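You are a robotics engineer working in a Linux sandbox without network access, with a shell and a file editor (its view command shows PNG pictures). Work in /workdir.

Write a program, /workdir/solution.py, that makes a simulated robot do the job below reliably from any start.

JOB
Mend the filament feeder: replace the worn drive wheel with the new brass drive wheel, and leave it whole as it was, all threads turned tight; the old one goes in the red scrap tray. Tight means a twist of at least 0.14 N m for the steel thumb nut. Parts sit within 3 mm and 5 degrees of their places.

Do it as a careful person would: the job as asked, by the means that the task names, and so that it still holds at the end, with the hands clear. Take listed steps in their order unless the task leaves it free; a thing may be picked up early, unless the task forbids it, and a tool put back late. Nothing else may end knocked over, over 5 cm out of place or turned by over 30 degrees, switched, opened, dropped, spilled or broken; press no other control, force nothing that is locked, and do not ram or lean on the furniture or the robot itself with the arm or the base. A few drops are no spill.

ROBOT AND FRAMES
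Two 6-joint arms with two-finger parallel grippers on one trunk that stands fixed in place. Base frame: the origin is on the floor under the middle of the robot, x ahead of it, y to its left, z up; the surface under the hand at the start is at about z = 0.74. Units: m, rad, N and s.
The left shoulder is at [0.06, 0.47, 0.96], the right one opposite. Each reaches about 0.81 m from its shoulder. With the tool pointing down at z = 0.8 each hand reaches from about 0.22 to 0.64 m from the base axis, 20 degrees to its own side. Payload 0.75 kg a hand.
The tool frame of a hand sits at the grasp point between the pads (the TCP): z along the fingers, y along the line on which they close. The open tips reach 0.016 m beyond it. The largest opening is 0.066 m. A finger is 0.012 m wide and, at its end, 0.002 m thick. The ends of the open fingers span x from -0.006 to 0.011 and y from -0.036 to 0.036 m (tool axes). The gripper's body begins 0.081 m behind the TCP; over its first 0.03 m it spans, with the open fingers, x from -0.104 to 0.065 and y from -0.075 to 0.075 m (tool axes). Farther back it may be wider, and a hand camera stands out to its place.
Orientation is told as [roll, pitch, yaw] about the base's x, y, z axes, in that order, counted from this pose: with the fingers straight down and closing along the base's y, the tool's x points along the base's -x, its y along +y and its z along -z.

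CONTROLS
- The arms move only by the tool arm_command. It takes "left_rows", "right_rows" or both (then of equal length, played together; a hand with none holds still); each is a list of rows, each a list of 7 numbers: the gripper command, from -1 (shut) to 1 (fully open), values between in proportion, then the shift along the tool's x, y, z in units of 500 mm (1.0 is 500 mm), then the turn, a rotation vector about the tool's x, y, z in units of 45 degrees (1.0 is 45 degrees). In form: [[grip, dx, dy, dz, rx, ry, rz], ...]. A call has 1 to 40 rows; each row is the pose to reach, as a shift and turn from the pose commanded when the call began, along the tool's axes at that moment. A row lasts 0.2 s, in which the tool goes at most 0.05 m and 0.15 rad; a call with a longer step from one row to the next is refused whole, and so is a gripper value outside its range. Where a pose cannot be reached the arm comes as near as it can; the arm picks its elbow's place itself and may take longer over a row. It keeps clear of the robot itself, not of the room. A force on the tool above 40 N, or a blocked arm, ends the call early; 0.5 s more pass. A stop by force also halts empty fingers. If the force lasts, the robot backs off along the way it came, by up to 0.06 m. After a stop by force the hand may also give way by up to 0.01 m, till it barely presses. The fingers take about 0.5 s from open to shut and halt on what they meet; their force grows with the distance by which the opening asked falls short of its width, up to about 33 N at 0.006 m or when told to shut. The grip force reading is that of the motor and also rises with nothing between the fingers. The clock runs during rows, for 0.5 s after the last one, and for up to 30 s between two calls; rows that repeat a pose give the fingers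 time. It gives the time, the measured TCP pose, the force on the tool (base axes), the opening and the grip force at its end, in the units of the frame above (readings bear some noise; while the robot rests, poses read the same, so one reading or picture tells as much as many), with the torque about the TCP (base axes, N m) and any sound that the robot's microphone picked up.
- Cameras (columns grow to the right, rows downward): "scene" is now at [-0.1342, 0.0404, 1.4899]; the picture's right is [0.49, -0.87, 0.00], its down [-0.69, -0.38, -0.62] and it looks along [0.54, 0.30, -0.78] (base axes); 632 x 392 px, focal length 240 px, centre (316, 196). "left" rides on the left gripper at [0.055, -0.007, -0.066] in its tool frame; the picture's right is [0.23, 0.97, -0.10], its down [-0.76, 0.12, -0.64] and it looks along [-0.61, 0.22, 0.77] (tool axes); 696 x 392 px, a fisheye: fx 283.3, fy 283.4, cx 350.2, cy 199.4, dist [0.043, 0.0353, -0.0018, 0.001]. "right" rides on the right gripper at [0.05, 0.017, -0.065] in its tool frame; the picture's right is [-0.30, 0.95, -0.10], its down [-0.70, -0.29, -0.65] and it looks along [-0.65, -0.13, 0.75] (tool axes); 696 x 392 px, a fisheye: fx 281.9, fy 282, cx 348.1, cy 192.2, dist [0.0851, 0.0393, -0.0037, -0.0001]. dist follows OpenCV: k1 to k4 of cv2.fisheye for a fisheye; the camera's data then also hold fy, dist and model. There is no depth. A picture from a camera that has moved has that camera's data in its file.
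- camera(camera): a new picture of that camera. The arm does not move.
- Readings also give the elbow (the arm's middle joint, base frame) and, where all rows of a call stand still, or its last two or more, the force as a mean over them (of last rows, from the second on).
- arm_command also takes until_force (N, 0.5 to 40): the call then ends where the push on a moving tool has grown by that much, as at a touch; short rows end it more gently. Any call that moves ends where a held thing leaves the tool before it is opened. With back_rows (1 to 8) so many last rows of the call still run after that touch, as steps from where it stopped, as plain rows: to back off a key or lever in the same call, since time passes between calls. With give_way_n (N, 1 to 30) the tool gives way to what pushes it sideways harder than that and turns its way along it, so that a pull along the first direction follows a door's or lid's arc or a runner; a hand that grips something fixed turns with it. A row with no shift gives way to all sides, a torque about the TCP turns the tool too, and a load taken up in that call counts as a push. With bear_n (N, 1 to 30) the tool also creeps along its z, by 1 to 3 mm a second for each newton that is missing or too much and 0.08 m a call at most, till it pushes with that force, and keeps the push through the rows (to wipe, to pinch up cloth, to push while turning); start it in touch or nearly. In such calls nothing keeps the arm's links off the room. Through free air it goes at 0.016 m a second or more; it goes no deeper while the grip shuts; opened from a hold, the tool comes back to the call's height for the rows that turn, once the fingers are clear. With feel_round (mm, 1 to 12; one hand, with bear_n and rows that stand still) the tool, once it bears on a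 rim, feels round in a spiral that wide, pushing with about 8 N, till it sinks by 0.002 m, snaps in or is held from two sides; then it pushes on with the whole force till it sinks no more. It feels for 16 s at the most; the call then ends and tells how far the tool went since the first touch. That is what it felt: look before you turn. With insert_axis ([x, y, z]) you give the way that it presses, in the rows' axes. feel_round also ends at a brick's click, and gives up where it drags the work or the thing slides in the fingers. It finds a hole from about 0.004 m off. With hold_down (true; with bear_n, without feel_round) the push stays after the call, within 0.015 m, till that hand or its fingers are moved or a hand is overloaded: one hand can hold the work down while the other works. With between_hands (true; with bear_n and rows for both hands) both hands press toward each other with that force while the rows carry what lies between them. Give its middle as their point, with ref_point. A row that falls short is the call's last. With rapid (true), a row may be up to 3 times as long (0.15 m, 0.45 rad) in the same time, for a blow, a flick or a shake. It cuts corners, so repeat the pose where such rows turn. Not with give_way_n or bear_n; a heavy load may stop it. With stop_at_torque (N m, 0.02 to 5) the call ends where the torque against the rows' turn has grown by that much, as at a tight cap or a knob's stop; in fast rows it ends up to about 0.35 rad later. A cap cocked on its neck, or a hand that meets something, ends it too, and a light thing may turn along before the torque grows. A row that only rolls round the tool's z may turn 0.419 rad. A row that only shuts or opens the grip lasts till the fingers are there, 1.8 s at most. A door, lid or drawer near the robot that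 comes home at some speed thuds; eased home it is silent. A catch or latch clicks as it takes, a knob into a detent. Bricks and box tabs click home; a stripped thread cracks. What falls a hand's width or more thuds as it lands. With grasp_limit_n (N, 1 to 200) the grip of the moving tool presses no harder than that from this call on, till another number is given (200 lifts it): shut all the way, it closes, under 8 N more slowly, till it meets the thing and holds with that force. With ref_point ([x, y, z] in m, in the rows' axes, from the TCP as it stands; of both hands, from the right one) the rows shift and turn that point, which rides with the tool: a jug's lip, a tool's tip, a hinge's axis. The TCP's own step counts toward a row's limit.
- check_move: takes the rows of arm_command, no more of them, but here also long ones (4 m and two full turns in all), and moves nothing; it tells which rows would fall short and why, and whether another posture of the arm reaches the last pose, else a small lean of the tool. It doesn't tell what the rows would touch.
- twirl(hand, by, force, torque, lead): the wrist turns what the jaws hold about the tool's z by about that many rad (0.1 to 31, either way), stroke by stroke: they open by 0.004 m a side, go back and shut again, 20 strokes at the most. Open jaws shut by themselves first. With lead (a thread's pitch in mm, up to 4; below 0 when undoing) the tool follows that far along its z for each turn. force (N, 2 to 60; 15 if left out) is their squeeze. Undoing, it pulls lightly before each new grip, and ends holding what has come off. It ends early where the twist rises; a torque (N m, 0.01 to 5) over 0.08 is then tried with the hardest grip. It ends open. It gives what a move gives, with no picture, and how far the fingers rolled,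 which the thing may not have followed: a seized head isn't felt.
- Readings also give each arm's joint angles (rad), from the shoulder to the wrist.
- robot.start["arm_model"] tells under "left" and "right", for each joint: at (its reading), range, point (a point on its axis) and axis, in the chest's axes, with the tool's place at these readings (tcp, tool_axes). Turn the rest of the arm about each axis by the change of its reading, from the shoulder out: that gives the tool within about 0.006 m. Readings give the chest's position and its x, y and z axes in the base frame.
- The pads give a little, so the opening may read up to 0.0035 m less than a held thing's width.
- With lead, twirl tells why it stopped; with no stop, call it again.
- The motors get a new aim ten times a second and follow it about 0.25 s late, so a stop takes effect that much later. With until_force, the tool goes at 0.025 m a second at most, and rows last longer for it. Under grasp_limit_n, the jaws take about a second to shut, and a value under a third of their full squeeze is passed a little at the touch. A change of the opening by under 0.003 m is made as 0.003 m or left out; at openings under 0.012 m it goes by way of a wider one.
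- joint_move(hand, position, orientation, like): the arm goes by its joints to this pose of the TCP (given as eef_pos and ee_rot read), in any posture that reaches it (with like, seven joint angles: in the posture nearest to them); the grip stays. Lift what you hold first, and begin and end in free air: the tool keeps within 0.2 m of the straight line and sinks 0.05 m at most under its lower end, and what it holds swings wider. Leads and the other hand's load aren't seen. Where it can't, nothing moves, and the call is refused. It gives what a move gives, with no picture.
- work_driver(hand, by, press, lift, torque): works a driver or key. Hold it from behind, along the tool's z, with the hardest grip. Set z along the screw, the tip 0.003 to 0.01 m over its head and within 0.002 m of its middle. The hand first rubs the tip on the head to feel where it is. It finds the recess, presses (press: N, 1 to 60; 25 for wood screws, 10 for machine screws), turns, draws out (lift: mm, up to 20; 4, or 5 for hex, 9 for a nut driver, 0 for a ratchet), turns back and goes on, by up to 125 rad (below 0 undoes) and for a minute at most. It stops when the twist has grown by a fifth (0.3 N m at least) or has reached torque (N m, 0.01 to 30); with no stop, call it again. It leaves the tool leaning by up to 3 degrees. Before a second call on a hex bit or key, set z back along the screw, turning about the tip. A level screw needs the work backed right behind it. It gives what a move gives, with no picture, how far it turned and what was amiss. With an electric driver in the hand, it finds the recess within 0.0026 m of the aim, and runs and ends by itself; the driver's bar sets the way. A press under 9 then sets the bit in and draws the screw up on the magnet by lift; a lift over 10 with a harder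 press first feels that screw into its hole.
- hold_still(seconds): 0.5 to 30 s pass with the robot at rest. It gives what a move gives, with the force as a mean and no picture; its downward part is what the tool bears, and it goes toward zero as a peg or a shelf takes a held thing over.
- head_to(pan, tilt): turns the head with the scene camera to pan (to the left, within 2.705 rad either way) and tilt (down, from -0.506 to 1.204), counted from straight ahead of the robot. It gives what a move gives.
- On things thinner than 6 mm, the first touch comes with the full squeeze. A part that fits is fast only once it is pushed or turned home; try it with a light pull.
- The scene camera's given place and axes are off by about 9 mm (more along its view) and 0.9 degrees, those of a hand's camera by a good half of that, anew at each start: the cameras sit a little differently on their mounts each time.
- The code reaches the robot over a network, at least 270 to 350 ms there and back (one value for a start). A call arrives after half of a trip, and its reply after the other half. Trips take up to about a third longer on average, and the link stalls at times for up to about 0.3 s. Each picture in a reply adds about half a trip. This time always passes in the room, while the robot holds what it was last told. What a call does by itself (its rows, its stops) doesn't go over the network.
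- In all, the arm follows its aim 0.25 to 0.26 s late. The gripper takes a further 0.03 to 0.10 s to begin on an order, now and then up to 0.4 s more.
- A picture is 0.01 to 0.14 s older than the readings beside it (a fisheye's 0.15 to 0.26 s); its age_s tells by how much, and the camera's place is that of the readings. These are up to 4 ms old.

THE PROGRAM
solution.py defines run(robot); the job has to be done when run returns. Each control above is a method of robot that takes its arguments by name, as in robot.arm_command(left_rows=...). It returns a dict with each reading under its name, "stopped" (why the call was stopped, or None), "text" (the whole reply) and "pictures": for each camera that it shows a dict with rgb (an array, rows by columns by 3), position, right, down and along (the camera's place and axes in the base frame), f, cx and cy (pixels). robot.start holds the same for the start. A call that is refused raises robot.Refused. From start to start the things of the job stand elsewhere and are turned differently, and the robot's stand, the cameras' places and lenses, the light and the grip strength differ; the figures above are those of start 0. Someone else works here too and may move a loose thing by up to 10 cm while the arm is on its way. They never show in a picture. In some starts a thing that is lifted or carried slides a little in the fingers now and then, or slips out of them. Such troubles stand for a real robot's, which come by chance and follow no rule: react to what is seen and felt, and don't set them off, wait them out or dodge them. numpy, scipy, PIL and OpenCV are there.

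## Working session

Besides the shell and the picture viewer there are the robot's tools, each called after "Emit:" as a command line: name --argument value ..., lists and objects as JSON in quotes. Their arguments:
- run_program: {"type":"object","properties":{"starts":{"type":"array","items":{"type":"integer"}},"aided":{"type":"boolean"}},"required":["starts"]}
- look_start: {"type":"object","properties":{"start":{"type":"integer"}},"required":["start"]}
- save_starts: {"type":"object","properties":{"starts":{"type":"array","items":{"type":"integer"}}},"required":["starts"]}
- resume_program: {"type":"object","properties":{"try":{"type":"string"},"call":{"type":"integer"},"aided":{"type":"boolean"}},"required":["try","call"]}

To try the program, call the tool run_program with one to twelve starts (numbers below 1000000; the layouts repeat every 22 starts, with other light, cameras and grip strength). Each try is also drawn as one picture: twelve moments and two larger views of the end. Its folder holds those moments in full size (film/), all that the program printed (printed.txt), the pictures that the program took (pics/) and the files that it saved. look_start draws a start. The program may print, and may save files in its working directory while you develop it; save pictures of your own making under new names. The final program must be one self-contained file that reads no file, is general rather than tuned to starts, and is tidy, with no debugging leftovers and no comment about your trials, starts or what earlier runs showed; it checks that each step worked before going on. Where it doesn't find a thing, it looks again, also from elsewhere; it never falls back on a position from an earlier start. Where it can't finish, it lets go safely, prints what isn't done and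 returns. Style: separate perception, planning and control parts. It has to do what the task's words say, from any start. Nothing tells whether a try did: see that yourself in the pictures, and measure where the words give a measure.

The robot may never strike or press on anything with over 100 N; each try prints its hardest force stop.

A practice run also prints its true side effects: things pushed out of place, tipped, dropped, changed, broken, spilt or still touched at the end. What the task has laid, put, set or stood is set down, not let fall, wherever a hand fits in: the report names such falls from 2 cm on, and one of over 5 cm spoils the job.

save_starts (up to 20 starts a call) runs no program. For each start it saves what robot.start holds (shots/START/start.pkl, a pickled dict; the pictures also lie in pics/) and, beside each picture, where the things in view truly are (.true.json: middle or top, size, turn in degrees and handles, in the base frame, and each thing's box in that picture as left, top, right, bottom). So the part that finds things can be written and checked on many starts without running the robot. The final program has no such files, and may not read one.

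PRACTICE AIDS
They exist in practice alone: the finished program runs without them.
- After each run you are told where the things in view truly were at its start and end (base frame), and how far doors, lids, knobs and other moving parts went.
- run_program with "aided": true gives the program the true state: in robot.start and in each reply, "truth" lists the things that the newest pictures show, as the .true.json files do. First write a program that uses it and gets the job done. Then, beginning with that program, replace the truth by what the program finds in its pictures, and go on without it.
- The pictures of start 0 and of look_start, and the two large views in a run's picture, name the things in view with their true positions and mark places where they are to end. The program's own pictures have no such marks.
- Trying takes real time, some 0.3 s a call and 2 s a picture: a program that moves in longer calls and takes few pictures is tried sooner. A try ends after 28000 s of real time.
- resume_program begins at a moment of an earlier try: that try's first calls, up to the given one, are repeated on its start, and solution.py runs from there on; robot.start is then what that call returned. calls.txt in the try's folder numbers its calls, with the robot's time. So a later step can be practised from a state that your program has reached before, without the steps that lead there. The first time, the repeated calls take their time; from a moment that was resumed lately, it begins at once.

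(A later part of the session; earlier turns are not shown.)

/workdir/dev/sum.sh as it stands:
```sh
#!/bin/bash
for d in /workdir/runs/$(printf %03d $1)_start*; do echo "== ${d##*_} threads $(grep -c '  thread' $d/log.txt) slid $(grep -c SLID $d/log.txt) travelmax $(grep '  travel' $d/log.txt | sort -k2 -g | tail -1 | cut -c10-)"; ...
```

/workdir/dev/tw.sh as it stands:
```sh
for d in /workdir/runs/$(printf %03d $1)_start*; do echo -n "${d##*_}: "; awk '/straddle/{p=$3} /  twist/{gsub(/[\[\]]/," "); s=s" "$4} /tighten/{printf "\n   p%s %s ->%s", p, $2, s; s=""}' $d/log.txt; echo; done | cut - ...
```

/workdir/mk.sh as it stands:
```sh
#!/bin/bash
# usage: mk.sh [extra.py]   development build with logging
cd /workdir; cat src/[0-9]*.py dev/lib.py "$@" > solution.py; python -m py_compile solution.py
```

```bash
cd /workdir && cat src/50_bench.py src/60_arm.py
```

```text
# ======================================================================================
# Planning: what is where, what an arm reaches, how a hand takes a part and gets to it.
# ======================================================================================

class Part:
    """A part with its seat on the feeder. Its place is "feeder", "loose", "hand" or "lost".

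    On the feeder it stands by its rise above its seat. Else its pose is where it lies or last lay.
    Misses counts the grips that have failed to lift it from there.
    """

    def __init__(self, kind, pin, height, place="feeder"):
        self.kind, self.seat, self.place = kind, np.array([pin, 0.0, height]), place
        self.rise, self.pose, self.fell, self.misses = 0.0, None, False, 0

    @property
    def tilt(self):
        return 0.0 if self.pose is None else self.kind.nearest_tilt(self.pose)

    def leave(self, pose, scale):
        """Notes that it was set down in a pose, from which it tips to its nearest rest."""
        self.place, self.pose, self.fell = "loose", pose, False
        foot = min(transform(pose, scale * self.kind.corners), key=lambda corner: corner[2])
        self.pose = turned(pose, (self.tilt - tilt_of(pose)) * unit(np.cross(UP, pose[:3, 2])), foot)


class Bench:
    """What is known of the things on the table."""

    def __init__(self):
        self.site = self.tray = self.leaflet = self.room = None
        self.knob, self.cover, self.gear = Part(KNOB, 0, 102), Part(COVER, 0, 93), Part(GEAR, 0, 76)
        self.nuts = [Part(NUT, -STUD, 101), Part(NUT, STUD, 101)]
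        self.worn, self.new = Part(WORN_WHEEL, 0, 54), Part(NEW_WHEEL, 0, 54, "lost")
        self.parts = [self.knob, *self.nuts, self.cover, self.gear, self.worn, self.new]
        self.taken_spots = []

    @property
    def scale(self):
        return self.site.scale if self.site else USUAL_SCALE

    @property
    def table(self):
        return self.site.pose[2, 3] if self.site else USUAL_TABLE

    def solids_of(self, part):
        return scaled(part.kind.solids, self.scale)

    def seat_of(self, part):
        return self.site.pose @ pose_of(self.scale * part.seat)

    def loose_parts(self, without=None):
        return [part for part in self.parts if part.place == "loose" and part is not without]

    def feeder_solids(self, without=None):
        solids = scaled(FRAME, self.scale)
        for part in self.parts:
            if part.place == "feeder" and part is not without:
                solids += scaled(part.kind.solids, self.scale, part.seat + part.rise / self.scale * UP,
                                 traced=part.seat[2] >= self.cover.seat[2])
        return solids

    def things(self, without=None):
        """Everything on the table, as pairs of solids and pose."""
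        things = [(self.solids_of(part), part.pose) for part in self.loose_parts(without)]
        things += [(self.feeder_solids(without), self.site.pose)] if self.site else []
        things += [(self.tray.solids, self.tray.pose)] if self.tray else []
        return things + ([self.leaflet] if self.leaflet else [])

    def free_spots(self, part):
        """Places on the bare table with room for the part and the fingers.

        The best come first: near the feeder, but far enough from things and from the table's front
        edge for a part that rolls away.
        """
        places, room = WORK_AREA.points(self.table)[::4, ::4], self.room[::4, ::4]
        front = places[room > 12, 0].min()
        costs = (level_distance(places, self.site.pose[:3, 3]) - 1.5 * np.minimum(room, 120)
                 + 2 * np.maximum(front + 170 - places[..., 0], 0))
        others = [(other.pose[:3, 3], other.kind.radius) for other in self.loose_parts(part)]
        others += [(self.tray.pose[:3, 3], 55)] if self.tray else []
        free = room > part.kind.radius + 38
        for middle, radius in others + self.taken_spots:
            free &= level_distance(places, middle) > radius + part.kind.radius + 45
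        return places[free][np.argsort(costs[free])]


class Room:
    """Tells how much room a hand has among things, beyond a margin that grows away from its fingertips."""

    def __init__(self, things, table, points):
        self.things, self.table, self.points = things, table, points
        self.margins = 1.0 + np.minimum(0.07 * np.maximum(FINGERTIP - points[:, 2], 0), 7.0)

    def at(self, tool):
        """The room to the things, and the room to the table."""
        points, least = transform(tool, self.points), 40.0
        for solids, pose in self.things:
            local = transform(inverse(pose), points)
            for solid in solids:
                near = ((local - solid.middle) ** 2).sum(1) < (solid.radius + least + 8) ** 2
                if near.any():
                    least = min(least, (solid.distances(local[near]) - self.margins[near]).min())
        return least, (points[:, 2] - self.table - self.margins).min()


class Chain:
    """The kinematics of one arm."""

    def __init__(self, start, hand):
        model = start["arm_model"][hand]
        chest = pose_of(1000 * np.array(start["chest position"]), np.array(start["chest axes"]).T)
        self.used = [i for i, axis in enumerate(model["axis"]) if np.linalg.norm(axis) > 0.5]
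        self.zero = np.array(model["at"])[self.used]
        self.limits = np.array(model["range"])[self.used]
        self.points = transform(chest, 1000 * np.array(model["point"])[self.used])
        self.axes = unit(np.array(model["axis"])[self.used] @ chest[:3, :3].T)
        self.tool = chest @ pose_of(1000 * np.array(model["tcp"]),
                                    Rotation.from_matrix(np.array(model["tool_axes"]).T).as_matrix())
        self.shoulder = self.points[1]
        self.span = np.linalg.norm(self.points[2] - self.shoulder) + np.linalg.norm(self.points[4] - self.points[2])
        self.wrist = transform(inverse(self.tool), self.points[4])
        self.roll_sense = np.sign(self.axes[5] @ self.tool[:3, 2])

    def forward(self, joints):
        """The tool's pose and its Jacobian."""
        turn, shift, axes, points = np.eye(3), np.zeros(3), [], []
        for axis, point, angle in zip(self.axes, self.points, joints - self.zero):
            axes.append(turn @ axis)
            points.append(turn @ point + shift)
            turn = turn @ rotation(axis * angle)
            shift = points[-1] - turn @ point
        pose = pose_of(shift, turn) @ self.tool
        return pose, np.vstack([np.cross(axes, pose[:3, 3] - np.array(points)).T, np.array(axes).T])

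    def rough(self, pose):
        """Joint angles not far from a pose, with the elbow up and the wrist not turned over."""
        bearing = heading_of(transform(pose, self.wrist) - self.shoulder)
        twist = wrapped(heading_of(pose[:3, 1]) - np.pi / 2 - bearing)
        return np.array([bearing * np.sign(self.axes[0, 2]), 0.4, 1.1, 0.0, 1.6, -twist * self.roll_sense])

    def solve(self, pose, joints):
        """The joint angles, in the posture of the given ones, that come nearest to the pose."""
        scale = np.array([1, 1, 1, 200, 200, 200.0])
        for _ in range(40):
            now, jacobian = self.forward(joints)
            rows, error = jacobian * scale[:, None], pose_gap(now, pose) * scale
            step = np.linalg.solve(rows.T @ rows + 4.0 * np.eye(6), rows.T @ error)
            joints = np.clip(joints + step * min(1, 0.3 / max(np.abs(step).max(), 1e-9)), *self.limits.T)
            if np.abs(step).max() < 1e-5:
                break
        return joints


PAD, TIP = np.array([1.5, 0.0, FINGERTIP - 4]), np.array([3.0, 0.0, FINGERTIP])
PITCHES = (0.0, 0.05, -0.05, 0.1, -0.1, 0.15, -0.15, 0.22, -0.22, 0.3, -0.3, 0.4, -0.4, 0.5, -0.5, 0.6, -0.6, 0.7, -0.7)
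HEADINGS = np.arange(-12, 12) * np.pi / 12


def tool_axes(heading, pitch=0.0):
    """The fingers close level, across the heading, and point down and by the pitch ahead."""
    return rotation(heading * UP) @ rotation((0, -pitch, 0)) @ TOOL_DOWN


def leaned_into_reach(arm, pose, pivot, spare=0.0):
    """The pose, leaned about a point toward the shoulder as far as the arm needs to reach it."""
    axis = unit(np.cross(UP, arm.shoulder - pivot))
    for lean in np.arange(0, 1.0, 0.005):
        if arm.slack(turned(pose, lean * axis, pivot)) >= spare:
            return turned(pose, lean * axis, pivot)
    return None


def viewpoint(arm, target, heading, back, height):
    """A pose of the tool above a target and back from it, leaned as far as need be, or None."""
    pose = pose_of(target - back * direction(heading) + height * UP, tool_axes(heading))
    pose = leaned_into_reach(arm, pose, target, 4.0)
    return pose if pose is not None and arm.reaches(pose) else None


def holds_for(kind, scale, tilt=0.0, pitches=PITCHES):
    """The ways to hold a part that rests at a tilt, each as the part's pose in the tool frame."""
    rest, holds = kind.resting(tilt, scale), []
    waist, hem = (kind.waist, kind.hem) if tilt < 0.1 else (7.0, 1.0)
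    for pitch in pitches:
        for roll in (0.0,) if kind.spins_freely(tilt) and -pitch in pitches else (0.0, np.pi):
            axes, pad = tool_axes(0.0, pitch) @ rotation(roll * UP), transform(rest, scale * waist * UP)
            pad[2] = max(pad[2], scale * hem + max(-axes[2] @ ((x, 0, FINGERTIP) - PAD) for x in (-2, 8)))
            holds.append(inverse(pose_of(pad - axes @ PAD, axes)) @ rest)
    return holds


def awkward_holds(kind, scale, tilt):
    """Holds for a part that is hard to get at.

    The hand leans farther, or a little toward one finger, or takes a lying part by its ends.
    """
    holds, side = holds_for(kind, scale, tilt, tuple(np.arange(-9, 10) / 10)), 4.2 / kind.widths[0]
    up, middle = inverse(kind.resting(tilt, scale))[:3, 2], scale * kind.height / 2 * UP
    by_ends = [hold @ turned(np.eye(4), spin * up, middle) for hold in holds for spin in (np.pi / 2, -np.pi / 2)]
    return (holds + [turned(hold @ pose_of(-2.5 * up), (lean, 0, 0), PAD) for hold in holds for lean in (side, -side)]
            + (by_ends if abs(np.sin(tilt)) > 0.1 else []))


def opening_for(kind, scale):
    return min(WIDEST, scale * max(kind.widths) + 12)


class Grasp:
    """A pose of the tool, the part's pose in the tool frame, and how awkward that is."""

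    def __init__(self, tool, hold, cost):
        self.tool, self.hold, self.cost = tool, hold, cost


def best_grasp(arm, room, pose, holds, spins, lift):
    """The easiest of the holds on a part at a pose, spun about the vertical and lifted from there, or None.

    An upright hand is best, but so is a bent elbow: stretched out, the arm is less precise.
    """
    options, best = [], None
    for hold in holds:
        for spin in spins:
            tool = turned(pose @ inverse(hold), spin * UP, pose[:3, 3])
            askew = abs(hold[1, 2])
            slack, roll = min(arm.slack(tool), arm.slack(raised(tool, lift))), abs(arm.chain.rough(tool)[5])
            cost = 25 * (angle_between(tool[:3, 2], -UP) + askew) + 0.5 * roll ** 2 + 0.005 * max(0.0, 45 - slack) ** 2
            if slack >= 0 and roll < 2.8 and abs(tool[2, 1]) < 0.5:
                options.append(Grasp(tool, hold, cost))
    for grasp in sorted(options, key=lambda option: option.cost):
        if best and grasp.cost >= best.cost:
            break
        beside, below = room.at(raised(grasp.tool, 3))
        if beside >= -0.3 and below >= -2.0:
            beside = min([beside] + [room.at(raised(grasp.tool, height))[0] for height in (lift / 2, lift)])
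            grasp.cost += 0.08 * max(0.0, 10 - beside) ** 2
            if beside >= -0.3 and (best is None or grasp.cost < best.cost) and arm.reaches(grasp.tool):
                best = grasp
    return best


def ways_out(things, table, kind, scale, pose):
    """Level shifts that take a part out of a corner without meeting anything, the most open end first."""
    corners = scale * np.vstack([kind.corners, (kind.corners + np.roll(kind.corners, 1, 0)) / 2])
    room, options = Room(things, table, corners), []
    for heading in HEADINGS:
        shift = 65 * direction(heading)
        spares = [room.at(shifted(pose, share * shift + 2.5 * UP))[0] for share in np.linspace(0, 1, 7)]
        if min(spares) > min(spares[0], 0.0) - 1.0:
            options.append((spares[-1] - 0.3 * shift[0], shift))
    return [shift for _, shift in sorted(options, key=lambda option: -option[0])]


def rake_pose(arm, room, kind, scale, pose, shift):
    """Where the shut fingers start that are to move a part by a shift: behind it, else on top of it. Or None."""
    corners, middle = transform(pose, scale * kind.corners), transform(pose, scale * kind.height / 2 * UP)
    if kind.is_round:
        behind = middle + (((corners - middle) @ unit(shift)).min() - 9) * unit(shift)
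        touches = [np.r_[behind[:2], corners[:, 2].min() + 8], np.r_[middle[:2], corners[:, 2].max()]]
    else:
        touches = [transform(pose, scale * np.array([along, 0, kind.height])) for along in (10, -10, 35, -35)]
    for pitch in (0.0, 0.25, -0.25, 0.5, -0.5, 0.75, -0.75, 1.0, -1.0):
        for touch, heading in product(touches, sorted(HEADINGS[::2], key=abs)):
            axes = tool_axes(heading_of(touch - arm.shoulder) + heading, pitch)
            tool = pose_of(touch - axes @ TIP, axes)
            way = [tool, raised(tool, 25), shifted(tool, shift / 2), shifted(tool, shift)]
            if all(arm.slack(stop) > 0 and min(room.at(stop)) > 0 for stop in way) and all(map(arm.reaches, way)):
                return tool
    return None


class Swing:
    """How a hand turns a nut: it swings about the vertical through the nut's middle, by a span either way."""

    GRIP = np.array([0.0, 0.0, FINGERTIP - 5])

    def __init__(self, middle, heading, pitch):
        self.middle, self.heading, self.pitch = middle, heading, pitch
        self.span = 0.9 if pitch else 2.7

    def at(self, angle, rise=0.0):
        axes = tool_axes(self.heading + angle, self.pitch)
        return pose_of(self.middle + rise * UP - axes @ self.GRIP, axes)


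def best_swing(arm, room, middle):
    """A roll of the upright hand where the arm reaches well, else a short swing of the leaning hand."""
    for pitch in (0.0, 0.15, 0.22, 0.3, 0.38, 0.46, 0.54):
        swing = Swing(middle, heading_of(middle - arm.shoulder), pitch)
        poses = [swing.at(angle, 5.0) for angle in np.linspace(-swing.span, swing.span, 7)]
        if all(arm.slack(pose) > 17 and room.at(pose)[0] > 0 for pose in poses):
            return swing
    return None


def joint_leg(arm, first, last):
    """Joint angles, one set to a row, for a move that starts and ends gently."""
    reach = np.linalg.norm(arm.pose_at(first)[:3, 3] - arm.pose_at(last)[:3, 3])
    count = int(max(reach / 26, np.abs(last - first).max() / 0.085, np.sqrt(reach) / 3)) + 1
    return [first + (last - first) * np.sin(np.pi / 2 * (row + 1) / count) ** 2 for row in range(count)]


def route(arm, room, goal):
    """The lowest way to a pose that keeps clear of things, as joint angles."""
    start, last = arm.pose, arm.joints_for(goal)
    ends = [(end[:3, 3], np.array(room.at(end)) - 1.5) for end in (start, goal)]

    def spare_at(pose):
        wanted = np.min([least + 0.4 * np.linalg.norm(pose[:3, 3] - end) for end, least in ends] + [(14, 30)], 0)
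        return (room.at(pose) - wanted).min()

    best, low = (-np.inf, None), min(start[2, 3], goal[2, 3])
    for level in np.arange(low, room.table + 300, 20.0).tolist() or [low]:
        stops = [arm.joints]
        for end in (start, goal):
            if level > end[2, 3] + 3:
                top = raised(end, level - end[2, 3])
                leaned = leaned_into_reach(arm, top, transform(top, PAD))
                stops.append(arm.joints_for(top if leaned is None else leaned))
        path = [joints for first, second in zip(stops, stops[1:] + [last]) for joints in joint_leg(arm, first, second)]
        spare = min(spare_at(arm.pose_at(joints)) for joints in path)
        if spare > best[0] + 1:
            best = (spare, path)
        if spare >= 0:
            return path
    return best[1]


# ======================================================================================
# Control: one arm.
# ======================================================================================

class Mishap(Exception):
    """A step did not work out; it may be tried again."""


def continued(last, turn):
    """The same rotation as turn, written so that it follows on from the last one."""
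    return min(turn, turn - 2 * np.pi * unit(turn), key=lambda vector: np.linalg.norm(vector - last))


def rolls(pose, angle, step=0.4):
    """Poses that roll the tool about its own axis."""
    count = max(1, int(np.ceil(abs(angle) / step)))
    return [pose @ pose_of(axes=rotation(angle * (row + 1) / count * UP)) for row in range(count)]


class Arm:
    """Moves one arm so that its tool, not just its command, gets where it is wanted.

    Each joint truly stands off its reading by a bias. Its weight makes it sag from its command, and
    friction makes it trail by a play either way. The arm learns both and leads the command by them.
    """

    PLAY = np.array([5.5, 13.0, 7.5, 2.0, 1.5, 4.5]) / 1000
    DROOP = np.array([0.0, 0.04, 0.035, 0.0, 0.0, 0.0]) / 1000
    FINE_JOINTS = [1, 3, 4, 5]
    UNUSED_SPAN, UNUSED_RANGE = 4.0, np.array([0.08, 0.025, 0.08, 0.08, 0.08, 0.08])

    def __init__(self, robot, hand):
        self.robot, self.hand = robot, hand
        self.chain = Chain(robot.start, hand)
        self.bias, self.offset = np.zeros(6), np.zeros(3)
        self.sag, self.play = np.zeros(6), self.PLAY.copy()
        self.opening, self.heard, self.aim_known = WIDEST, "", False
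        self.take(robot.start)
        self.aim = self.aim_for(self.joints)

    def call(self, control, **arguments):
        try:
            self.take(getattr(self.robot, control)(**arguments))
        except self.robot.Refused as refusal:
            raise Mishap(f"a move was refused ({refusal})") from refusal

    def take(self, reply):
        """Keeps the readings of a reply."""
        def reading(name):
            return np.array(reply[f"{self.hand}_{name}"], float)

        joints = reading("joint angles")[self.chain.used]
        pose, jacobian = self.chain.forward(joints)
        rows, error = jacobian[:3], 1000 * reading("eef_pos") - pose[:3, 3]
        self.joints = joints + rows.T @ np.linalg.solve(rows @ rows.T + 400.0 ** 2 * np.eye(3), error)
        self.gap = 1000 * float(reading("finger_gap"))
        self.force, self.torque = reading("ft_force"), reading("wrist_torque")
        lines = reply.get("text", "").splitlines()
        self.stopped = reply.get("stopped") or "".join(line for line in lines if "out of reach" in line)
        self.heard += "".join(line for line in lines if line.startswith("heard"))
        took(self, reply)  #dev

    def pose_at(self, joints):
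        return shifted(self.chain.forward(joints + self.bias)[0], self.offset)

    @property
    def pose(self):
        return self.pose_at(self.joints)

    @property
    def shoulder(self):
        return self.chain.shoulder + self.offset

    @property
    def is_shut(self):
        """Whether the fingers are too close together to have any of the parts between them."""
        return self.gap < 8

    @property
    def roll(self):
        return self.joints[5] * self.chain.roll_sense

    def joints_for(self, pose, near=None):
        pose = shifted(pose, -self.offset)
        return self.chain.solve(pose, self.chain.rough(pose) if near is None else near + self.bias) - self.bias

    def slack(self, pose):
        """How much farther the wrist could reach than this pose needs."""
        return self.chain.span - self.UNUSED_SPAN - np.linalg.norm(transform(pose, self.chain.wrist) - self.shoulder)

    def reaches(self, pose):
        """Whether the arm takes this pose with no joint near its end and the wrist well bent."""
        joints = self.joints_for(pose)
        inside = np.abs(joints[:, None] - self.chain.limits).min(1) > self.UNUSED_RANGE
        return bool(inside.all()) and joints[4] > 0.35 and distance(self.pose_at(joints), pose) < 1.0

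    def borne(self, joints):
        """The command that bears the arm's weight at these joint angles."""
        return joints + self.sag + self.DROOP * self.chain.forward(joints)[1][2]

    def aim_for(self, joints, way=0.0):
        return self.chain.forward(self.borne(joints) + way * self.play)[0]

    def send(self, aims, **options):
        """Plays the aims as rows, in as many calls as they need. Tells whether all of them were played."""
        for first in range(0, len(aims), 40):
            part, rows, turn = aims[first:first + 40], [], np.zeros(3)
            for aim in part:
                local = inverse(self.aim) @ aim
                turn = continued(turn, rotation_vector(local[:3, :3]))
                rows.append(np.r_[2 * self.opening / WIDEST - 1, local[:3, 3] / 500, turn * 4 / np.pi].tolist())
            self.call("arm_command", **{self.hand + "_rows": rows}, **options)
            traced(self, part)  #dev
            self.aim = part[-1]
            if self.stopped:
                self.aim, self.aim_known = self.aim_for(self.joints), False
                if "stop_at_torque" not in options or self.is_shut:
                    raise Mishap(f"a move was stopped ({self.stopped})")
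                return False
        return True

    def jump(self, joints):
        """Goes by the joints through free air; this also fixes where the command stands."""
        like, aim = np.zeros(7), self.aim_for(joints)
        like[self.chain.used] = self.borne(joints)
        angles = Rotation.from_matrix(aim[:3, :3] @ TOOL_DOWN).as_euler("xyz")
        self.call("joint_move", hand=self.hand, position=(aim[:3, 3] / 1000).tolist(),
                  orientation=angles.tolist(), like=like.tolist())
        log('  jump', self.hand, ((self.joints - joints) * 1000).round())  #dev
        self.aim, self.aim_known = aim, not self.stopped

    def drive(self, path, free=True, **options):
        """Leads the joints along a path; after one in free air they rest in the middle of their play."""
        before = last = self.joints
        way, aims = np.zeros(6), [self.aim]
        for joints in path:
            moving = np.abs(joints - last) > 9e-4
            way = np.where(moving, np.sign(joints - last), way)
            last = np.where(moving, joints, last)
            aims += poses_along(aims[-1], self.aim_for(last, way), 48.0, 0.145)
        if free:
            aims += [aims[-1]] * 2 + [self.aim_for(last)]
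        played = self.send(aims[1:], **options)
        if free and self.aim_known:
            short = np.clip(last - self.joints, -0.008, 0.008) * ((way != 0) | (np.abs(self.joints - before) > 0.002))
            self.sag += 0.2 * short
            self.play = np.clip(self.play + 0.1 * way * short, 0.5 * self.PLAY, 1.6 * self.PLAY)
        return played

    def follow(self, poses, free=False, **options):
        path = [self.joints]
        for pose in poses:
            path.append(self.joints_for(pose, path[-1]))
        return self.drive(path[1:], free, **options)

    def slide(self, pose, step, free=False, **options):
        """A straight move, by a step to the row."""
        self.follow(poses_along(self.pose, pose, step, 0.06), free, **options)

    def trimmed(self, shift, twist, point):
        """Joints that shift a point of the tool a little, using the joints with the finest effect."""
        pose, jacobian = self.chain.forward(self.joints + self.bias)
        lever = pose[:3, :3] @ point
        rows = np.vstack([jacobian[:3] + np.cross(jacobian[3:].T, lever).T, 100 * jacobian[5]])[:, self.FINE_JOINTS]
        joints = self.joints.copy()
        joints[self.FINE_JOINTS] += np.linalg.solve(rows.T @ rows + 400 * np.eye(4), rows.T @ np.r_[shift, 100 * twist])
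        return joints

    def ease(self, pose, point, step):
        """A short, straight move of a point of the tool, with the finest joints alone."""
        shift = transform(pose, point) - transform(self.pose, point)
        count = int(np.linalg.norm(shift) / step) + 1
        self.drive(np.linspace(self.joints, self.trimmed(shift, 0.0, point), count + 1)[1:], False)

    def settle(self, pose, across=0.8, height=1.0, twist=0.03, point=PAD, tries=4):
        """Moves in free air, and corrects until a point of the tool is within tolerance."""
        for attempt in range(tries + 1):
            shift = transform(pose, point) - transform(self.pose, point)
            turn = pose_gap(self.pose, pose)[3:]
            askew = np.hypot(*turn[:2]) > 0.02
            there = np.hypot(*shift[:2]) < across and abs(shift[2]) < height and abs(turn[2]) < twist and not askew
            if there or attempt == tries:
                log('  settle', attempt, there, shift.round(1), (turn * 1000).round())  #dev
                return there
            if askew or np.linalg.norm(shift[:2]) > 2.5 or abs(shift[2]) > 5:
                self.slide(pose, 6.0, free=True)
            else:
                shift[2] *= abs(shift[2]) > 0.7 * height
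                self.drive([self.trimmed(shift, turn[2] * (abs(turn[2]) > 0.4 * twist), point)])

    def push(self, shift):
        """Shifts the command alone, which changes the force on what the tool touches."""
        self.send(poses_along(self.aim, shifted(self.aim, shift), 3.0))

    def relax(self):
        """Sets the command in the middle of the play, where the tool presses on nothing."""
        self.send(poses_along(self.aim, self.aim_for(self.joints), 10.0))

    def grip(self, opening):
        if opening != self.opening:
            self.opening = opening
            self.send([self.aim] * 2)
```

```bash
cd /workdir && cat src/30_finders.py; cat dev/e18.py
```

```text
# ======================================================================================
# Perception: finding things by their colours.
# ======================================================================================

class Grid:
    """Square cells on the table around a point."""

    def __init__(self, middle, half, cell):
        xs, ys = (np.arange(-h, h + 0.1, cell) + m for m, h in zip(middle, np.broadcast_to(half, 2)))
        self.cell, self.places = cell, np.stack(np.meshgrid(xs, ys, indexing="ij"), -1)

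    def points(self, z):
        return np.concatenate([self.places, np.full(self.places.shape[:2] + (1,), z)], -1)

    def holds(self, points):
        return ((points[..., :2] >= self.places[0, 0]) & (points[..., :2] <= self.places[-1, -1])).all(-1)


WORK_AREA = Grid((520, 50), (300, 650), 4.0)


def patches(mask, closing=3):
    """The connected patches of a mask, each as its cells (row, column), the largest first."""
    disc = cv2.getStructuringElement(cv2.MORPH_ELLIPSE, (closing, closing))
    count, labels, stats, _ = cv2.connectedComponentsWithStats(
        cv2.morphologyEx(mask.astype(np.uint8), cv2.MORPH_CLOSE, disc))
    order = 1 + np.argsort(-stats[1:, cv2.CC_STAT_AREA])[:40]
    return [np.argwhere(labels == label) for label in order if stats[label, cv2.CC_STAT_AREA] >= 6]


def floors_for(material):
    """The floors against which a part of a material stands out."""
    alike = {"brass": "yellow", "worn": "dark", "red": "tray"}.get(material)
    return [floor for floor in ("table", "tray", "dark", "blue", "yellow") if floor != alike]


class View(Picture):
    """A picture with the pose that it was taken from, over a table of known height.

    Screens are the known things, as pairs of solids and pose, that may hide the table.
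    """

    COARSE = 4

    def __init__(self, shot, pose, table, screens=()):
        super().__init__(shot)
        self.pose, self.table = self.told_pose if pose is None else pose, table
        self.screens = [self.body(*screen) for screen in screens]

    def body(self, solids, pose):
        return Body(solids, inverse(self.pose) @ pose)

    def pixels_of(self, points):
        return self.project(transform(inverse(self.pose), points))

    def ground(self, pixels, height=0.0):
        """Where the rays of pixels come down to a height above the table."""
        rays, eye = self.rays(pixels) @ self.pose[:3, :3].T, self.pose[:3, 3]
        return eye + rays * (self.table + height - eye[2]) / np.minimum(rays[..., 2:], -1e-3)

    def sample(self, mask, points):
        pixels = self.pixels_of(points)
        column, row = np.moveaxis(np.clip(np.round(pixels).astype(int), 0, self.size - 1), -1, 0)
        return mask[row, column] & ((pixels >= 0) & (pixels <= self.size - 1)).all(-1)

    def fit(self, solids, pose, shift, turn, reach, pivot=(0, 0, 0), axes=None, screens=None):
        """Fits solids from a pose that is right to within shift and turn along the given axes."""
        axes = self.pose[:3, :3].T @ (np.eye(3) if axes is None else axes)
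        screens = self.screens if screens is None else [self.body(*screen) for screen in screens]
        fit = fit_pose(self, self.body(solids, pose), screens, belief(shift, turn, axes), reach, pivot)
        fit.placed = self.pose @ fit.pose
        return fit

    def overlap(self, solids, pose):
        """How well a part at this pose, as far as it would show, coincides with the patch of its colour there.

        The ends of a steel part that lies on its side are left out, since they mirror the table.
        """
        material, body = solids[0].material, self.body(solids, pose)
        corners = np.vstack([solid.corners for solid in solids])
        outline = self.pixels_of(transform(pose, corners))
        rim = 0.3 * np.ptp(outline, axis=0).min()
        pixels = np.stack(np.meshgrid(*np.linspace(outline.min(0) - rim, outline.max(0) + rim, 32).T), -1)
        pixels = pixels[self.shows(pixels)]
        rays, cells = self.rays(pixels), tuple(np.round(pixels).astype(int).T[::-1])
        ranges, materials = first_hits([body], rays)
        shown, coloured = (materials != "hole") & (ranges < first_hits(self.screens, rays)[0]), self.masks[material][cells]
        if material == "steel" and abs(pose[2, 2]) < 0.3:
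            heights = transform(inverse(body.pose), rays[shown] * ranges[shown, None])[:, 2:]
            shown[shown] = (np.abs(heights - np.unique(corners[:, 2])) > 0.01).all(1)
        beside = (materials == "") & np.isin(self.backdrop[0][cells], floors_for(material))
        return (shown & coloured).sum() / max((shown | beside & coloured).sum(), 30)

    def evidence(self, solids, fit):
        """How surely a part is where it was fitted, from 0 to about 2: by its outline, its colour and its bore."""
        outline = fit.support * fit.count / (fit.count + 12)
        return outline + self.overlap(solids, fit.placed) + 0.02 * min(fit.found.count("hole"), 10)

    @cached_property
    def backdrop(self):
        """For each pixel, the material of the known thing that it looks at, and how high over the table."""
        pixels = np.stack(np.meshgrid(*[np.arange(1.5, n + 2, self.COARSE) for n in self.size]), -1)
        rays = self.rays(pixels)
        ranges, materials = (hits.reshape(rays.shape[:2]) for hits in first_hits(self.screens, rays.reshape(-1, 3)))
        heights = np.where(materials == "", 0.0, self.pose[2, 3] + ranges * (rays @ self.pose[2, :3]) - self.table)
        materials[(materials == "") & self.shows(pixels, 0) & WORK_AREA.holds(self.ground(pixels))] = "table"
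        cells = np.ix_(*[np.arange(n) // self.COARSE for n in self.size[::-1]])
        return materials[cells], heights[cells]

    @cached_property
    def unscreened(self):
        return self.backdrop[0] == "table"

    @cached_property
    def masks(self):
        """For each material, the pixels that differ from the wood around them as it does."""
        r, g, b = np.moveaxis(np.log(cv2.GaussianBlur(self.rgb, (0, 0), 0.7) + 12.0), -1, 0)
        shades = np.stack([r - g, (r + g) / 2 - b, (r + g + b) / 3], -1)
        coarse, usable = (image[2::self.COARSE, 2::self.COARSE] for image in (shades, self.unscreened))
        usable = usable & (coarse[..., 2] > 4.1) & (coarse[..., 0] < 0.6) & (coarse[..., 1] < 1.0)
        wood = typical = np.median(coarse[usable], 0) if usable.any() else np.zeros(3, np.float32)
        for _ in range(3):
            weight = (usable & (np.abs(coarse - wood) < (0.1, 0.1, 0.6)).all(-1)).astype(np.float32)
            wood = ((cv2.GaussianBlur(coarse * weight[..., None], (0, 0), 9) + 0.002 * typical)
                    / (cv2.GaussianBlur(weight, (0, 0), 9) + 0.002)[..., None])
        red, warm, light = np.moveaxis(shades - cv2.resize(wood, tuple(self.size.tolist())), -1, 0)
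        pale = (warm < -0.11) & (warm > -0.75) & (light > -0.8) & (red < 0.3)
        dull = (light < -0.45) & (np.abs(warm + 0.25) < 0.45) & (red < 0.55)
        base = self.backdrop[0] == "dark"
        if base.any():
            pale &= ~base | (light > np.median(light[base]) + 0.25)
        return {"red": red > 0.55, "yellow": (warm > 0.5) & (red < 0.55), "blue": warm < -0.75,
                "brass": (warm > 0.24) & (red < 0.55), "steel": pale, "white": pale,
                "worn": dull | pale & (light < 0), "paper": pale & (light > 0),
                "wood": (np.abs(red) < 0.1) & (np.abs(warm) < 0.14) & (light > -0.5)}


def find_feeder(view, scale):
    """A rough pose of the whole feeder, right but for half a turn, or None."""
    def marks(material, z, *places):
        quarter = np.array([(u, v, z) for u, v in places], float)
        return material, scale * np.vstack([quarter * (a, b, 1) for a in (1, -1) for b in (1, -1)])

    signs = [marks("red", 114, (6, 6)), marks("yellow", 101, (20, 17), (28, 4), (32, 15)),
             marks("blue", 52, (20, 29), (50, 27), (57, 18))]
    counters = [marks("yellow", 101, (15, 38), (52, 28), (70, 0)), marks("red", 114, (20, 20))]
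    seeds = np.argwhere(view.masks["red"])[:, ::-1]
    seeds = view.ground(seeds[::len(seeds) // 1500 + 1], 114 * scale) - 114 * scale * UP
    seeds, headings, scores = seeds[WORK_AREA.holds(seeds)], np.arange(0, np.pi, np.pi / 36), []
    if not len(seeds):
        return None
    for heading in headings:
        shares = [view.sample(view.masks[material], seeds[:, None] + points @ rotation(heading * UP).T).mean(1)
                  for material, points in signs + counters]
        scores.append(sum(shares[:len(signs)]) - sum(shares[len(signs):]))
    if np.max(scores) < 1.7:
        return None
    turns, places = np.nonzero(scores > np.max(scores) - 0.12)
    heading = np.angle(-np.exp(2j * headings[turns]).sum()) / 2 - np.pi / 2
    return pose_of(seeds[places].mean(0), rotation(heading * UP))


def rectangle_of(places, z):
    """The smallest rectangle round some places: its pose, long side first, and its size."""
    corners = cv2.boxPoints(cv2.minAreaRect(places.astype(np.float32)))
    sides = sorted(np.diff(corners[:3], axis=0), key=np.linalg.norm, reverse=True)
    return pose_of([*corners.mean(0), z], rotation(heading_of(sides[0]) * UP)), np.linalg.norm(sides, axis=1)


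def find_tray(view):
    """The scrap tray, if all of it is in view: what is red both at the table and at its rim."""
    red = view.masks["red"]
    footprint = view.sample(red, WORK_AREA.points(view.table + 3)) & view.sample(red, WORK_AREA.points(view.table + 20))
    for cells in patches(footprint, 5)[:1]:
        pose, size = rectangle_of(WORK_AREA.places[tuple(cells.T)], view.table)
        if 80 < size[0] < 150 and 55 < size[1] < 115 and len(cells) * WORK_AREA.cell ** 2 > 0.8 * size.prod():
            return Tray(pose, size)
    return None


def refit_tray(view, tray):
    """The tray as a close view shows it, in part and near where it was thought to stand, or None."""
    grid, patch, half = Grid(tray.pose[:2, 3], 140, 2.0), Grid((0, 0), 80, 2.0), 40
    points = grid.points(view.table + Tray.RIM - 5)
    shown = view.sample(view.backdrop[0] != "finger", points) & view.shows(view.pixels_of(points))
    votes = (np.where(view.sample(view.masks["red"], points), 1, -1) * shown).astype(np.float32)
    middles, best = grid.points(view.table)[half:-half, half:-half], (0.2, None)
    for turn in np.arange(-12, 12) * np.pi / 24:
        axes = rotation(turn * UP) @ tray.pose[:3, :3]
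        shape = (np.abs(patch.places @ axes[:2, :2]) < tray.size / 2 + 1).all(-1).astype(np.float32)
        scores = (cv2.matchTemplate(votes, shape, cv2.TM_CCORR) / shape.sum()
                  - 0.001 * level_distance(middles, tray.pose[:3, 3]) - 0.05 * abs(turn))
        if scores.max() > best[0]:
            best = (scores.max(), Tray(pose_of(middles.reshape(-1, 3)[scores.argmax()], axes), tray.size))
    log('  tray %.2f' % best[0], best[1] and pose_gap(tray.pose, best[1].pose))  #dev
    return best[1]


def find_leaflet(view):
    """The space that the leaflet takes up behind its front edge, as solids and pose, or None."""
    paper = view.sample(view.masks["paper"], WORK_AREA.points(view.table))
    for cells in patches(paper, 7)[:3]:
        places = WORK_AREA.places[tuple(cells.T)]
        front = places[np.unique(cells[:, 1], return_index=True)[1]]
        lines = []
        for heading in np.arange(-0.7, 0.7, 0.01):
            depths = front @ direction(heading)[:2]
            votes = np.exp(-0.5 * ((depths[:, None] - depths) / 3.0) ** 2).sum(1)
            lines.append((votes.max(), heading, depths[votes.argmax()]))
        votes, heading, depth = max(lines)
        if votes * WORK_AREA.cell > 80:
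            pose = pose_of(depth * direction(heading) + view.table * UP, rotation(heading * UP))
            behind, along = ((places - pose[:2, 3]) @ pose[:2, :2]).T
            return leaflet_solids(along[behind < 70].min(), along[behind < 70].max()), pose
    return None


def spot_parts(view, kind, scale):
    """Rough places, as poses on a floor, where there is a patch of about this kind's colour and size."""
    materials, heights = view.backdrop
    on_floor = np.isin(materials, floors_for(kind.material))
    places = []
    for cells in patches(view.masks[kind.material] & on_floor, 3 if view.bend is None else 7):
        floors = heights[tuple(cells.T)][on_floor[tuple(cells.T)]]
        for floor in {floors.min().round(), floors.max().round()}:
            pixel, height = cells.mean(0)[::-1], floor + scale * kind.height / 2
            corner, right, down = view.ground(pixel + [(0, 0), (1, 0), (0, 1)], height)
            sight = unit(corner - view.pose[:3, 3])
            shadow = kind.widths[0] * (np.pi * kind.radius / 2 + kind.height * np.hypot(*sight[:2]) / -sight[2])
            if 0.3 < len(cells) * np.linalg.norm(np.cross(right - corner, down - corner)) / (scale ** 2 * shadow) < 2.6:
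                pose = rectangle_of(view.ground(cells[:, ::-1], height)[:, :2], view.table + floor)[0]
                places.append(pose_of(np.r_[corner[:2], view.table + floor]) if kind.is_round else pose)
    return places


def likely_rests(view, kind, scale, place):
    """For each tilt of a part near a place, the poses in which it would best cover the patch of its colour."""
    solids, height = scaled(kind.solids, scale), place[2, 3] - view.table + scale * kind.height / 2
    ball = transform(place, scale * (kind.height / 2 * UP + 1.5 * kind.radius * np.vstack([np.eye(3), -np.eye(3)])))
    half = int(np.ptp(view.pixels_of(ball), axis=0).max() / 2) + 3
    middle = np.round(view.pixels_of(ball).mean(0))
    votes = np.where(view.masks[kind.material], 1.0, -1.0) * np.isin(view.backdrop[0], floors_for(kind.material))
    votes = cv2.warpAffine(votes.astype(np.float32), np.c_[np.eye(2), 2 * half - middle], (4 * half + 1,) * 2)
    rests = []
    for tilt in kind.tilts:
        options = []
        for heading in HEADINGS[::2] if 0 < tilt < np.pi else [0.0]:
            pose = place @ pose_of(axes=rotation(heading * UP)) @ kind.resting(tilt, scale)
            shape = np.zeros((2 * half + 1,) * 2, np.float32)
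            for solid in solids:
                pixels = view.pixels_of(transform(pose, solid.corners)) - middle + half
                cv2.fillConvexPoly(shape, cv2.convexHull(np.round(16 * pixels).astype(np.int32)), 1.0, shift=4)
            _, cover, _, corner = cv2.minMaxLoc(cv2.matchTemplate(votes, shape, cv2.TM_CCORR))
            ends = view.ground([middle, middle + corner - half], height)
            options.append((cover, shifted(pose, ends[1] - ends[0])))
        rests += [pose for cover, pose in options if cover >= 0.8 * max(cover for cover, _ in options)]
    return rests


def propped_poses(view, kind, scale, place):
    """Poses of a part that is seen at a place but leans on something."""
    middle, poses = scale * kind.height / 2 * UP, []
    sight = view.pose[:3, 3] - transform(place, middle)
    for turn in [np.zeros(3)] + [angle * axis for axis in np.eye(3)[:2] for angle in (-0.9, -0.45, 0.45, 0.9)]:
        pose = place @ turned(np.eye(4), turn, middle)
        sunk = place[2, 3] - transform(pose, scale * kind.corners)[:, 2].min()
        poses.append(shifted(pose, sight * sunk / sight[2]))
    return poses


def find_part(view, kind, scale, places, expected=None):
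    """The pose of a part in a close view, at rest at one of the places or about as expected, or None."""
    solids, middle, found = scaled(kind.solids, scale), scale * kind.height / 2 * UP, [(1.3, None)]
    guesses = [rest for place in places for rest in likely_rests(view, kind, scale, place)]
    for guess in guesses + ([] if expected is None else [expected]):
        spin = 0.003 if kind.spins_freely(tilt_of(guess)) else 0.3
        fit = view.fit(solids, guess, (10, 10, 0.5), (0.003, 0.003, spin), 16 if guess is expected else 8, middle)
        found.append((view.evidence(solids, fit) + 0.12 * (guess is expected), fit.placed))
        cand(kind, guess, fit, found[-1][0], guess is expected)  #dev
    if not kind.is_round and max(score for score, _ in found) < 2.1:
        guesses = [pose for _, pose in found[1:]]
        for guess in guesses + [pose for place in places[:2] for pose in propped_poses(view, kind, scale, place)]:
            fit = view.fit(solids, view.fit(solids, guess, 15, 0.25, 25, middle).placed, 15, 0.25, 8, middle)
            found.append((view.evidence(solids, fit) - 0.3 * (tilt_of(fit.placed) < 0.05), fit.placed))
            cand(kind, fit.placed, fit, found[-1][0], False)  #dev
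    cand(kind)  #dev
    return max(found, key=lambda option: option[0])[1]


def free_room(view):
    """For each cell of the work area, how far it is from anything but bare table."""
    bare = view.sample(view.masks["wood"] & view.unscreened, WORK_AREA.points(view.table))
    bare = np.pad(cv2.medianBlur(bare.astype(np.uint8), 3), 1)
    return cv2.distanceTransform(bare, cv2.DIST_L2, 5)[1:-1, 1:-1] * WORK_AREA.cell
def drops(robot):
    job=Job(robot); b=job.bench; rng=np.random.default_rng(int(abs(robot.start['left_eef_pos'][0])*1e4))
    for st in job.steps()[:8]:
        if not job.attempt(*st[1:]): return
    job.attempt(job.lay_aside,b.worn); hand=job.fitter.hand
    def drop(part):
        job.fetch(part,hand,hand.grasp_at(part,raised(b.seat_of(b.cover),30)),20)
        pose=next(job.rests_for(part,0,hand,[hand.hold])); p=pose[:3,3]+rng.uniform(50,80)*UP
        if rng.random()<0.5: p=b.site.pose[:3,3]+[rng.uniform(-30,20),rng.uniform(-70,70),150]
        hand.travel(pose_of(p,tool_axes(heading_of(p-hand.arm.shoulder),rng.uniform(0.2,0.7)))); hand.arm.grip(WIDEST); hand.held=None; part.place='lost'; part.pose=pose_of(np.r_[p[:2],b.table]); log('DROPPED',part.kind.name,p.round())
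    def regain(part):
        if part.place=='lost': job.search(part)
        if part.place=='feeder': return job.lay_aside(part)
        job.fetch(part,hand,hand.grasp_at(part,raised(b.seat_of(b.cover),30)),20); job.empty_hand()
    job.ATTEMPTS=3; parts=[b.knob,b.nuts[0],b.gear,b.worn,b.new,b.cover]
    for i in range(2):
        for part in list(parts):
            if not (job.attempt(drop,part) and job.attempt(regain,part)):
                log('GAVE UP',part.kind.name); parts.remove(part); job.attempt(job.stand_clear)
run=guarded(drops)
```

```bash
cd /workdir && sed -i 's/\[half:-half, half:-half\], (0.2, None)/[half:-half, half:-half], (0.12, None)/' src/30_finders.py && ./mk.sh && grep -n "0.12, None" solution.py
```

```text
714:    middles, best = grid.points(view.table)[half:-half, half:-half], (0.12, None)
```

Emit:
run_program --starts '[4,6,7,8,0,2]' --aided true

```text
start 4: the program ran to its end; ended at 1243 s after 596 calls; force stops 0; side effects: none; picture: runs/031_start4/film.png
truly, at the start (base frame, m): brass drive wheel middle [0.349, 0.005, 0.744], turned -87.0 degrees; feeder cover middle [0.489, 0.171, 0.829], turned -86.0 degrees; steel thumb nut middle [0.486, 0.218, 0.84], turned -86.0 degrees; steel thumb nut middle [0.492, 0.123, 0.84], turned 60.0 degrees; red hand wheel middle [0.489, 0.171, 0.841], turned -86.0 degrees; scrap top [0.49, -0.04, 0.737], turned -101.0 degrees; red scrap tray middle [0.49, -0.04, 0.746], turned -101.0 degrees; leaflet middle [0.674, 0.253, 0.862], turned -82.0 degrees
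truly, at the end (base frame, m): feeder cover middle [0.489, 0.17, 0.829], turned -87.0 degrees; steel thumb nut middle [0.486, 0.218, 0.84], turned -137.0 degrees; steel thumb nut middle [0.492, 0.123, 0.84], turned -6.0 degrees; red hand wheel middle [0.489, 0.171, 0.841], turned -86.0 degrees; worn drive wheel middle [0.49, -0.038, 0.748], turned -60.0 degrees; scrap top [0.49, -0.04, 0.737], turned -101.0 degrees; leaflet middle [0.674, 0.253, 0.862], turned -82.0 degrees; red scrap tray middle [0.49, -0.04, 0.746], turned -101.0 degrees
The feeder is whole again with the brass drive wheel, and the worn one is in the scrap tray.

start 6: the program ran to its end; ended at 1640 s after 758 calls; force stops 0; side effects: none; picture: runs/031_start6/film.png
truly, at the start (base frame, m): brass drive wheel middle [0.435, 0.005, 0.743], turned -95.0 degrees; white gear middle [0.496, 0.095, 0.811], turned -85.0 degrees; feeder cover middle [0.496, 0.095, 0.823], turned -85.0 degrees; steel thumb nut middle [0.492, 0.139, 0.834], turned 127.0 degrees; steel thumb nut middle [0.501, 0.05, 0.833], turned -85.0 degrees; red hand wheel middle [0.496, 0.095, 0.834], turned -85.0 degrees; worn drive wheel middle [0.496, 0.095, 0.793], turned -85.0 degrees; scrap top [0.409, -0.256, 0.736], turned 69.0 degrees; red scrap tray middle [0.409, -0.256, 0.745], turned 69.0 degrees
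truly, at the end (base frame, m): brass drive wheel middle [0.497, 0.095, 0.793], turned -154.0 degrees; white gear middle [0.497, 0.095, 0.811], turned -84.0 degrees; feeder cover middle [0.496, 0.095, 0.823], turned -85.0 degrees; steel thumb nut middle [0.492, 0.139, 0.833], turned -88.0 degrees; steel thumb nut middle [0.501, 0.05, 0.833], turned -128.0 degrees; red hand wheel middle [0.496, 0.095, 0.834], turned -84.0 degrees; worn drive wheel middle [0.41, -0.257, 0.747], turned -108.0 degrees; scrap top [0.409, -0.256, 0.736], turned 69.0 degrees; red scrap tray middle [0.409, -0.256, 0.745], turned 69.0 degrees
The feeder is whole again with the brass drive wheel, and the worn one is in the scrap tray.

start 7: the program ran to its end; ended at 1614 s after 775 calls; force stops 0; side effects: none; picture: runs/031_start7/film.png
truly, at the start (base frame, m): brass drive wheel middle [0.541, -0.205, 0.76], turned 65.0 degrees; feeder cover middle [0.486, 0.078, 0.841], turned -83.0 degrees; steel thumb nut middle [0.481, 0.123, 0.853], turned 47.0 degrees; steel thumb nut middle [0.492, 0.033, 0.853], turned 83.0 degrees; red hand wheel middle [0.486, 0.078, 0.853], turned -83.0 degrees; scrap top [0.381, -0.047, 0.754], turned 46.0 degrees; red scrap tray middle [0.381, -0.047, 0.762], turned 46.0 degrees; leaflet middle [0.65, 0.085, 0.881], turned -83.0 degrees
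truly, at the end (base frame, m): feeder cover middle [0.487, 0.079, 0.841], turned -83.0 degrees; steel thumb nut middle [0.481, 0.123, 0.852], turned -137.0 degrees; steel thumb nut middle [0.492, 0.033, 0.852], turned -105.0 degrees; red hand wheel middle [0.486, 0.078, 0.853], turned -94.0 degrees; worn drive wheel middle [0.382, -0.047, 0.764], turned -89.0 degrees; scrap top [0.381, -0.047, 0.754], turned 46.0 degrees; red scrap tray middle [0.381, -0.047, 0.762], turned 46.0 degrees
The feeder is whole again with the brass drive wheel, and the worn one is in the scrap tray.

start 8: the program ran to its end; ended at 1017 s after 486 calls; force stops 0; side effects: none; picture: runs/031_start8/film.png
truly, at the start (base frame, m): brass drive wheel middle [0.341, 0.086, 0.756], turned 87.0 degrees; feeder cover middle [0.508, 0.199, 0.839], turned -85.0 degrees; steel thumb nut middle [0.504, 0.245, 0.849], turned -85.0 degrees; steel thumb nut middle [0.511, 0.153, 0.85], turned 79.0 degrees; red hand wheel middle [0.508, 0.199, 0.85], turned -85.0 degrees; scrap top [0.428, 0.047, 0.749], turned 63.0 degrees; red scrap tray middle [0.428, 0.047, 0.757], turned 63.0 degrees; leaflet middle [0.673, 0.185, 0.871], turned -77.0 degrees
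truly, at the end (base frame, m): feeder cover middle [0.508, 0.198, 0.839], turned -85.0 degrees; steel thumb nut middle [0.504, 0.245, 0.849], turned -172.0 degrees; steel thumb nut middle [0.511, 0.153, 0.849], turned -31.0 degrees; red hand wheel middle [0.508, 0.199, 0.85], turned -85.0 degrees; worn drive wheel middle [0.422, 0.051, 0.76], turned -54.0 degrees; scrap top [0.428, 0.047, 0.749], turned 63.0 degrees
The feeder is whole again with the brass drive wheel, and the worn one is in the scrap tray.

start 0: the program ran to its end; ended at 1101 s after 536 calls; force stops 0; side effects: none; picture: runs/031_start0/film.png
truly, at the start (base frame, m): brass drive wheel middle [0.405, 0.305, 0.751], turned -143.0 degrees; white gear middle [0.479, 0.228, 0.824], turned -83.0 degrees; feeder cover middle [0.479, 0.228, 0.837], turned -83.0 degrees; steel thumb nut middle [0.474, 0.275, 0.848], turned 58.0 degrees; steel thumb nut middle [0.485, 0.18, 0.849], turned 144.0 degrees; red hand wheel middle [0.479, 0.228, 0.849], turned -83.0 degrees; worn drive wheel middle [0.479, 0.228, 0.805], turned -83.0 degrees; scrap top [0.434, 0.068, 0.744], turned -68.0 degrees; red scrap tray middle [0.434, 0.068, 0.752], turned -68.0 degrees; leaflet middle [0.658, 0.133, 0.871], turned -88.0 degrees
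truly, at the end (base frame, m): feeder cover middle [0.48, 0.228, 0.837], turned -83.0 degrees; steel thumb nut middle [0.474, 0.275, 0.848], turned -171.0 degrees; steel thumb nut middle [0.485, 0.18, 0.848], turned -58.0 degrees; red hand wheel middle [0.479, 0.228, 0.849], turned -83.0 degrees; worn drive wheel middle [0.425, 0.09, 0.755], turned -69.0 degrees; scrap top [0.434, 0.068, 0.744], turned -68.0 degrees
The feeder is whole again with the brass drive wheel, and the worn one is in the scrap tray.

start 2: the program ran to its end; ended at 1365 s after 635 calls; force stops 0; side effects: none; picture: runs/031_start2/film.png
truly, at the start (base frame, m): brass drive wheel middle [0.32, -0.109, 0.752], turned 174.0 degrees; white gear middle [0.491, 0.149, 0.823], turned -86.0 degrees; feeder cover middle [0.491, 0.149, 0.836], turned -86.0 degrees; steel thumb nut middle [0.488, 0.195, 0.846], turned -86.0 degrees; steel thumb nut middle [0.494, 0.102, 0.847], turned 133.0 degrees; red hand wheel middle [0.491, 0.149, 0.847], turned -86.0 degrees; worn drive wheel middle [0.491, 0.149, 0.804], turned -86.0 degrees; scrap top [0.39, -0.012, 0.745], turned -102.0 degrees; red scrap tray middle [0.39, -0.012, 0.754], turned -102.0 degrees; leaflet middle [0.709, 0.243, 0.864], turned -87.0 degrees
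truly, at the end (base frame, m): feeder cover middle [0.492, 0.149, 0.836], turned -86.0 degrees; steel thumb nut middle [0.488, 0.195, 0.846], turned 11.0 degrees; steel thumb nut middle [0.494, 0.102, 0.846], turned 123.0 degrees; red hand wheel middle [0.491, 0.149, 0.847], turned -86.0 degrees; worn drive wheel middle [0.392, -0.01, 0.756], turned -45.0 degrees; scrap top [0.39, -0.012, 0.745], turned -102.0 degrees; red scrap tray middle [0.39, -0.012, 0.754], turned -102.0 degrees
The feeder is whole again with the brass drive wheel, and the worn one is in the scrap tray.
```

```bash
cd /workdir && dev/sum.sh 31; dev/tw.sh 31 | head -30
```

```text
== start0 threads 10 slid 0 travelmax 3.2
    lay_aside['cover']call  row 27 the held thing left the tool call 165
    install['brassdrive  the brass drive wheel did not sit down on its seat call 228
== start2 threads 8 slid 0 travelmax 11.6
== start4 threads 12 slid 1 travelmax 5.2
== start6 threads 18 slid 0 travelmax 7.1
== start7 threads 16 slid 1 travelmax 6.3
    lay_aside['redhand  row 6 the held thing left the tool call 52
== start8 threads 8 slid 0 travelmax 4.4
start0: 
   p0.00 0.23 -> 0.23 0.25 0.24 0.28 0.27 0.2 0.2 0.16
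   p0.00 0.23 -> 0.28 0.27 0.23 0.3 0.2 0.22 0.21 0.17
start2: 
   p0.00 0.25 -> 0.19 0.19 0.13 0.11 0.17 0.17 0.15 0.25 0.25 0.31 0.28
   p0.15 0.25 -> 0.15 0.11 0.15 0.16 0.22 0.26 0.26 0.22 0.32 0.28 0.28
start4: 
   p0.00 0.28 -> 0.05 0.2 0.21 0.2 0.3 0.27 0.27 0.29 0.33 0.33
   p0.00 0.26 -> 0.32 0.29 0.26 0.27 0.27 0.24 0.2
start6: 
   p0.00 0.17 -> 0.23 0.22 0.16 0.13 0.13 0.15 0.1
   p0.00 0.30 -> 0.12 0.1 0.17 0.19 0.14 0.25 0.36 0.33
   p0.30 0.19 -> 0.15 0.12 0.08 0.1 0.08 0.14 0.18 0.18 0.22 0.24 0.24
   p0.30 0.26 -> 0.17 0.13 0.12 0.12 0.19 0.23 0.21 0.3 0.27 0.3 0.32
start7: 
   p0.00 0.29 -> 0.23 0.26 0.28 0.3 0.38
   p0.38 0.10 -> 0.11 0.11 0.11 0.1 0.15 0.14 0.11 0.1 0.14 0.12 0.14
   p0.38 0.13 -> 0.21 0.16 0.14 0.12 0.13 0.17 0.11 0.16 0.09 0.16 0.16
   p0.38 0.25 -> 0.18 0.22 0.25 0.28 0.31 0.12
start8: 
   p0.00 0.15 -> 0.22 0.19 0.16 0.15 0.1
   p0.00 0.27 -> 0.14 0.12 0.14 0.09 0.23 0.24 0.22 0.29 0.3 0.33 0.31
   p0.00 0.22 -> 0.16 0.18 0.13 0.08 0.15 0.19 0.23 0.19 0.21 0.26 0.27
   p0.00 0.28 -> 0.16 0.15 0.16 0.12 0.14 0.2 0.25 0.25 0.32 0.31 0.34
```

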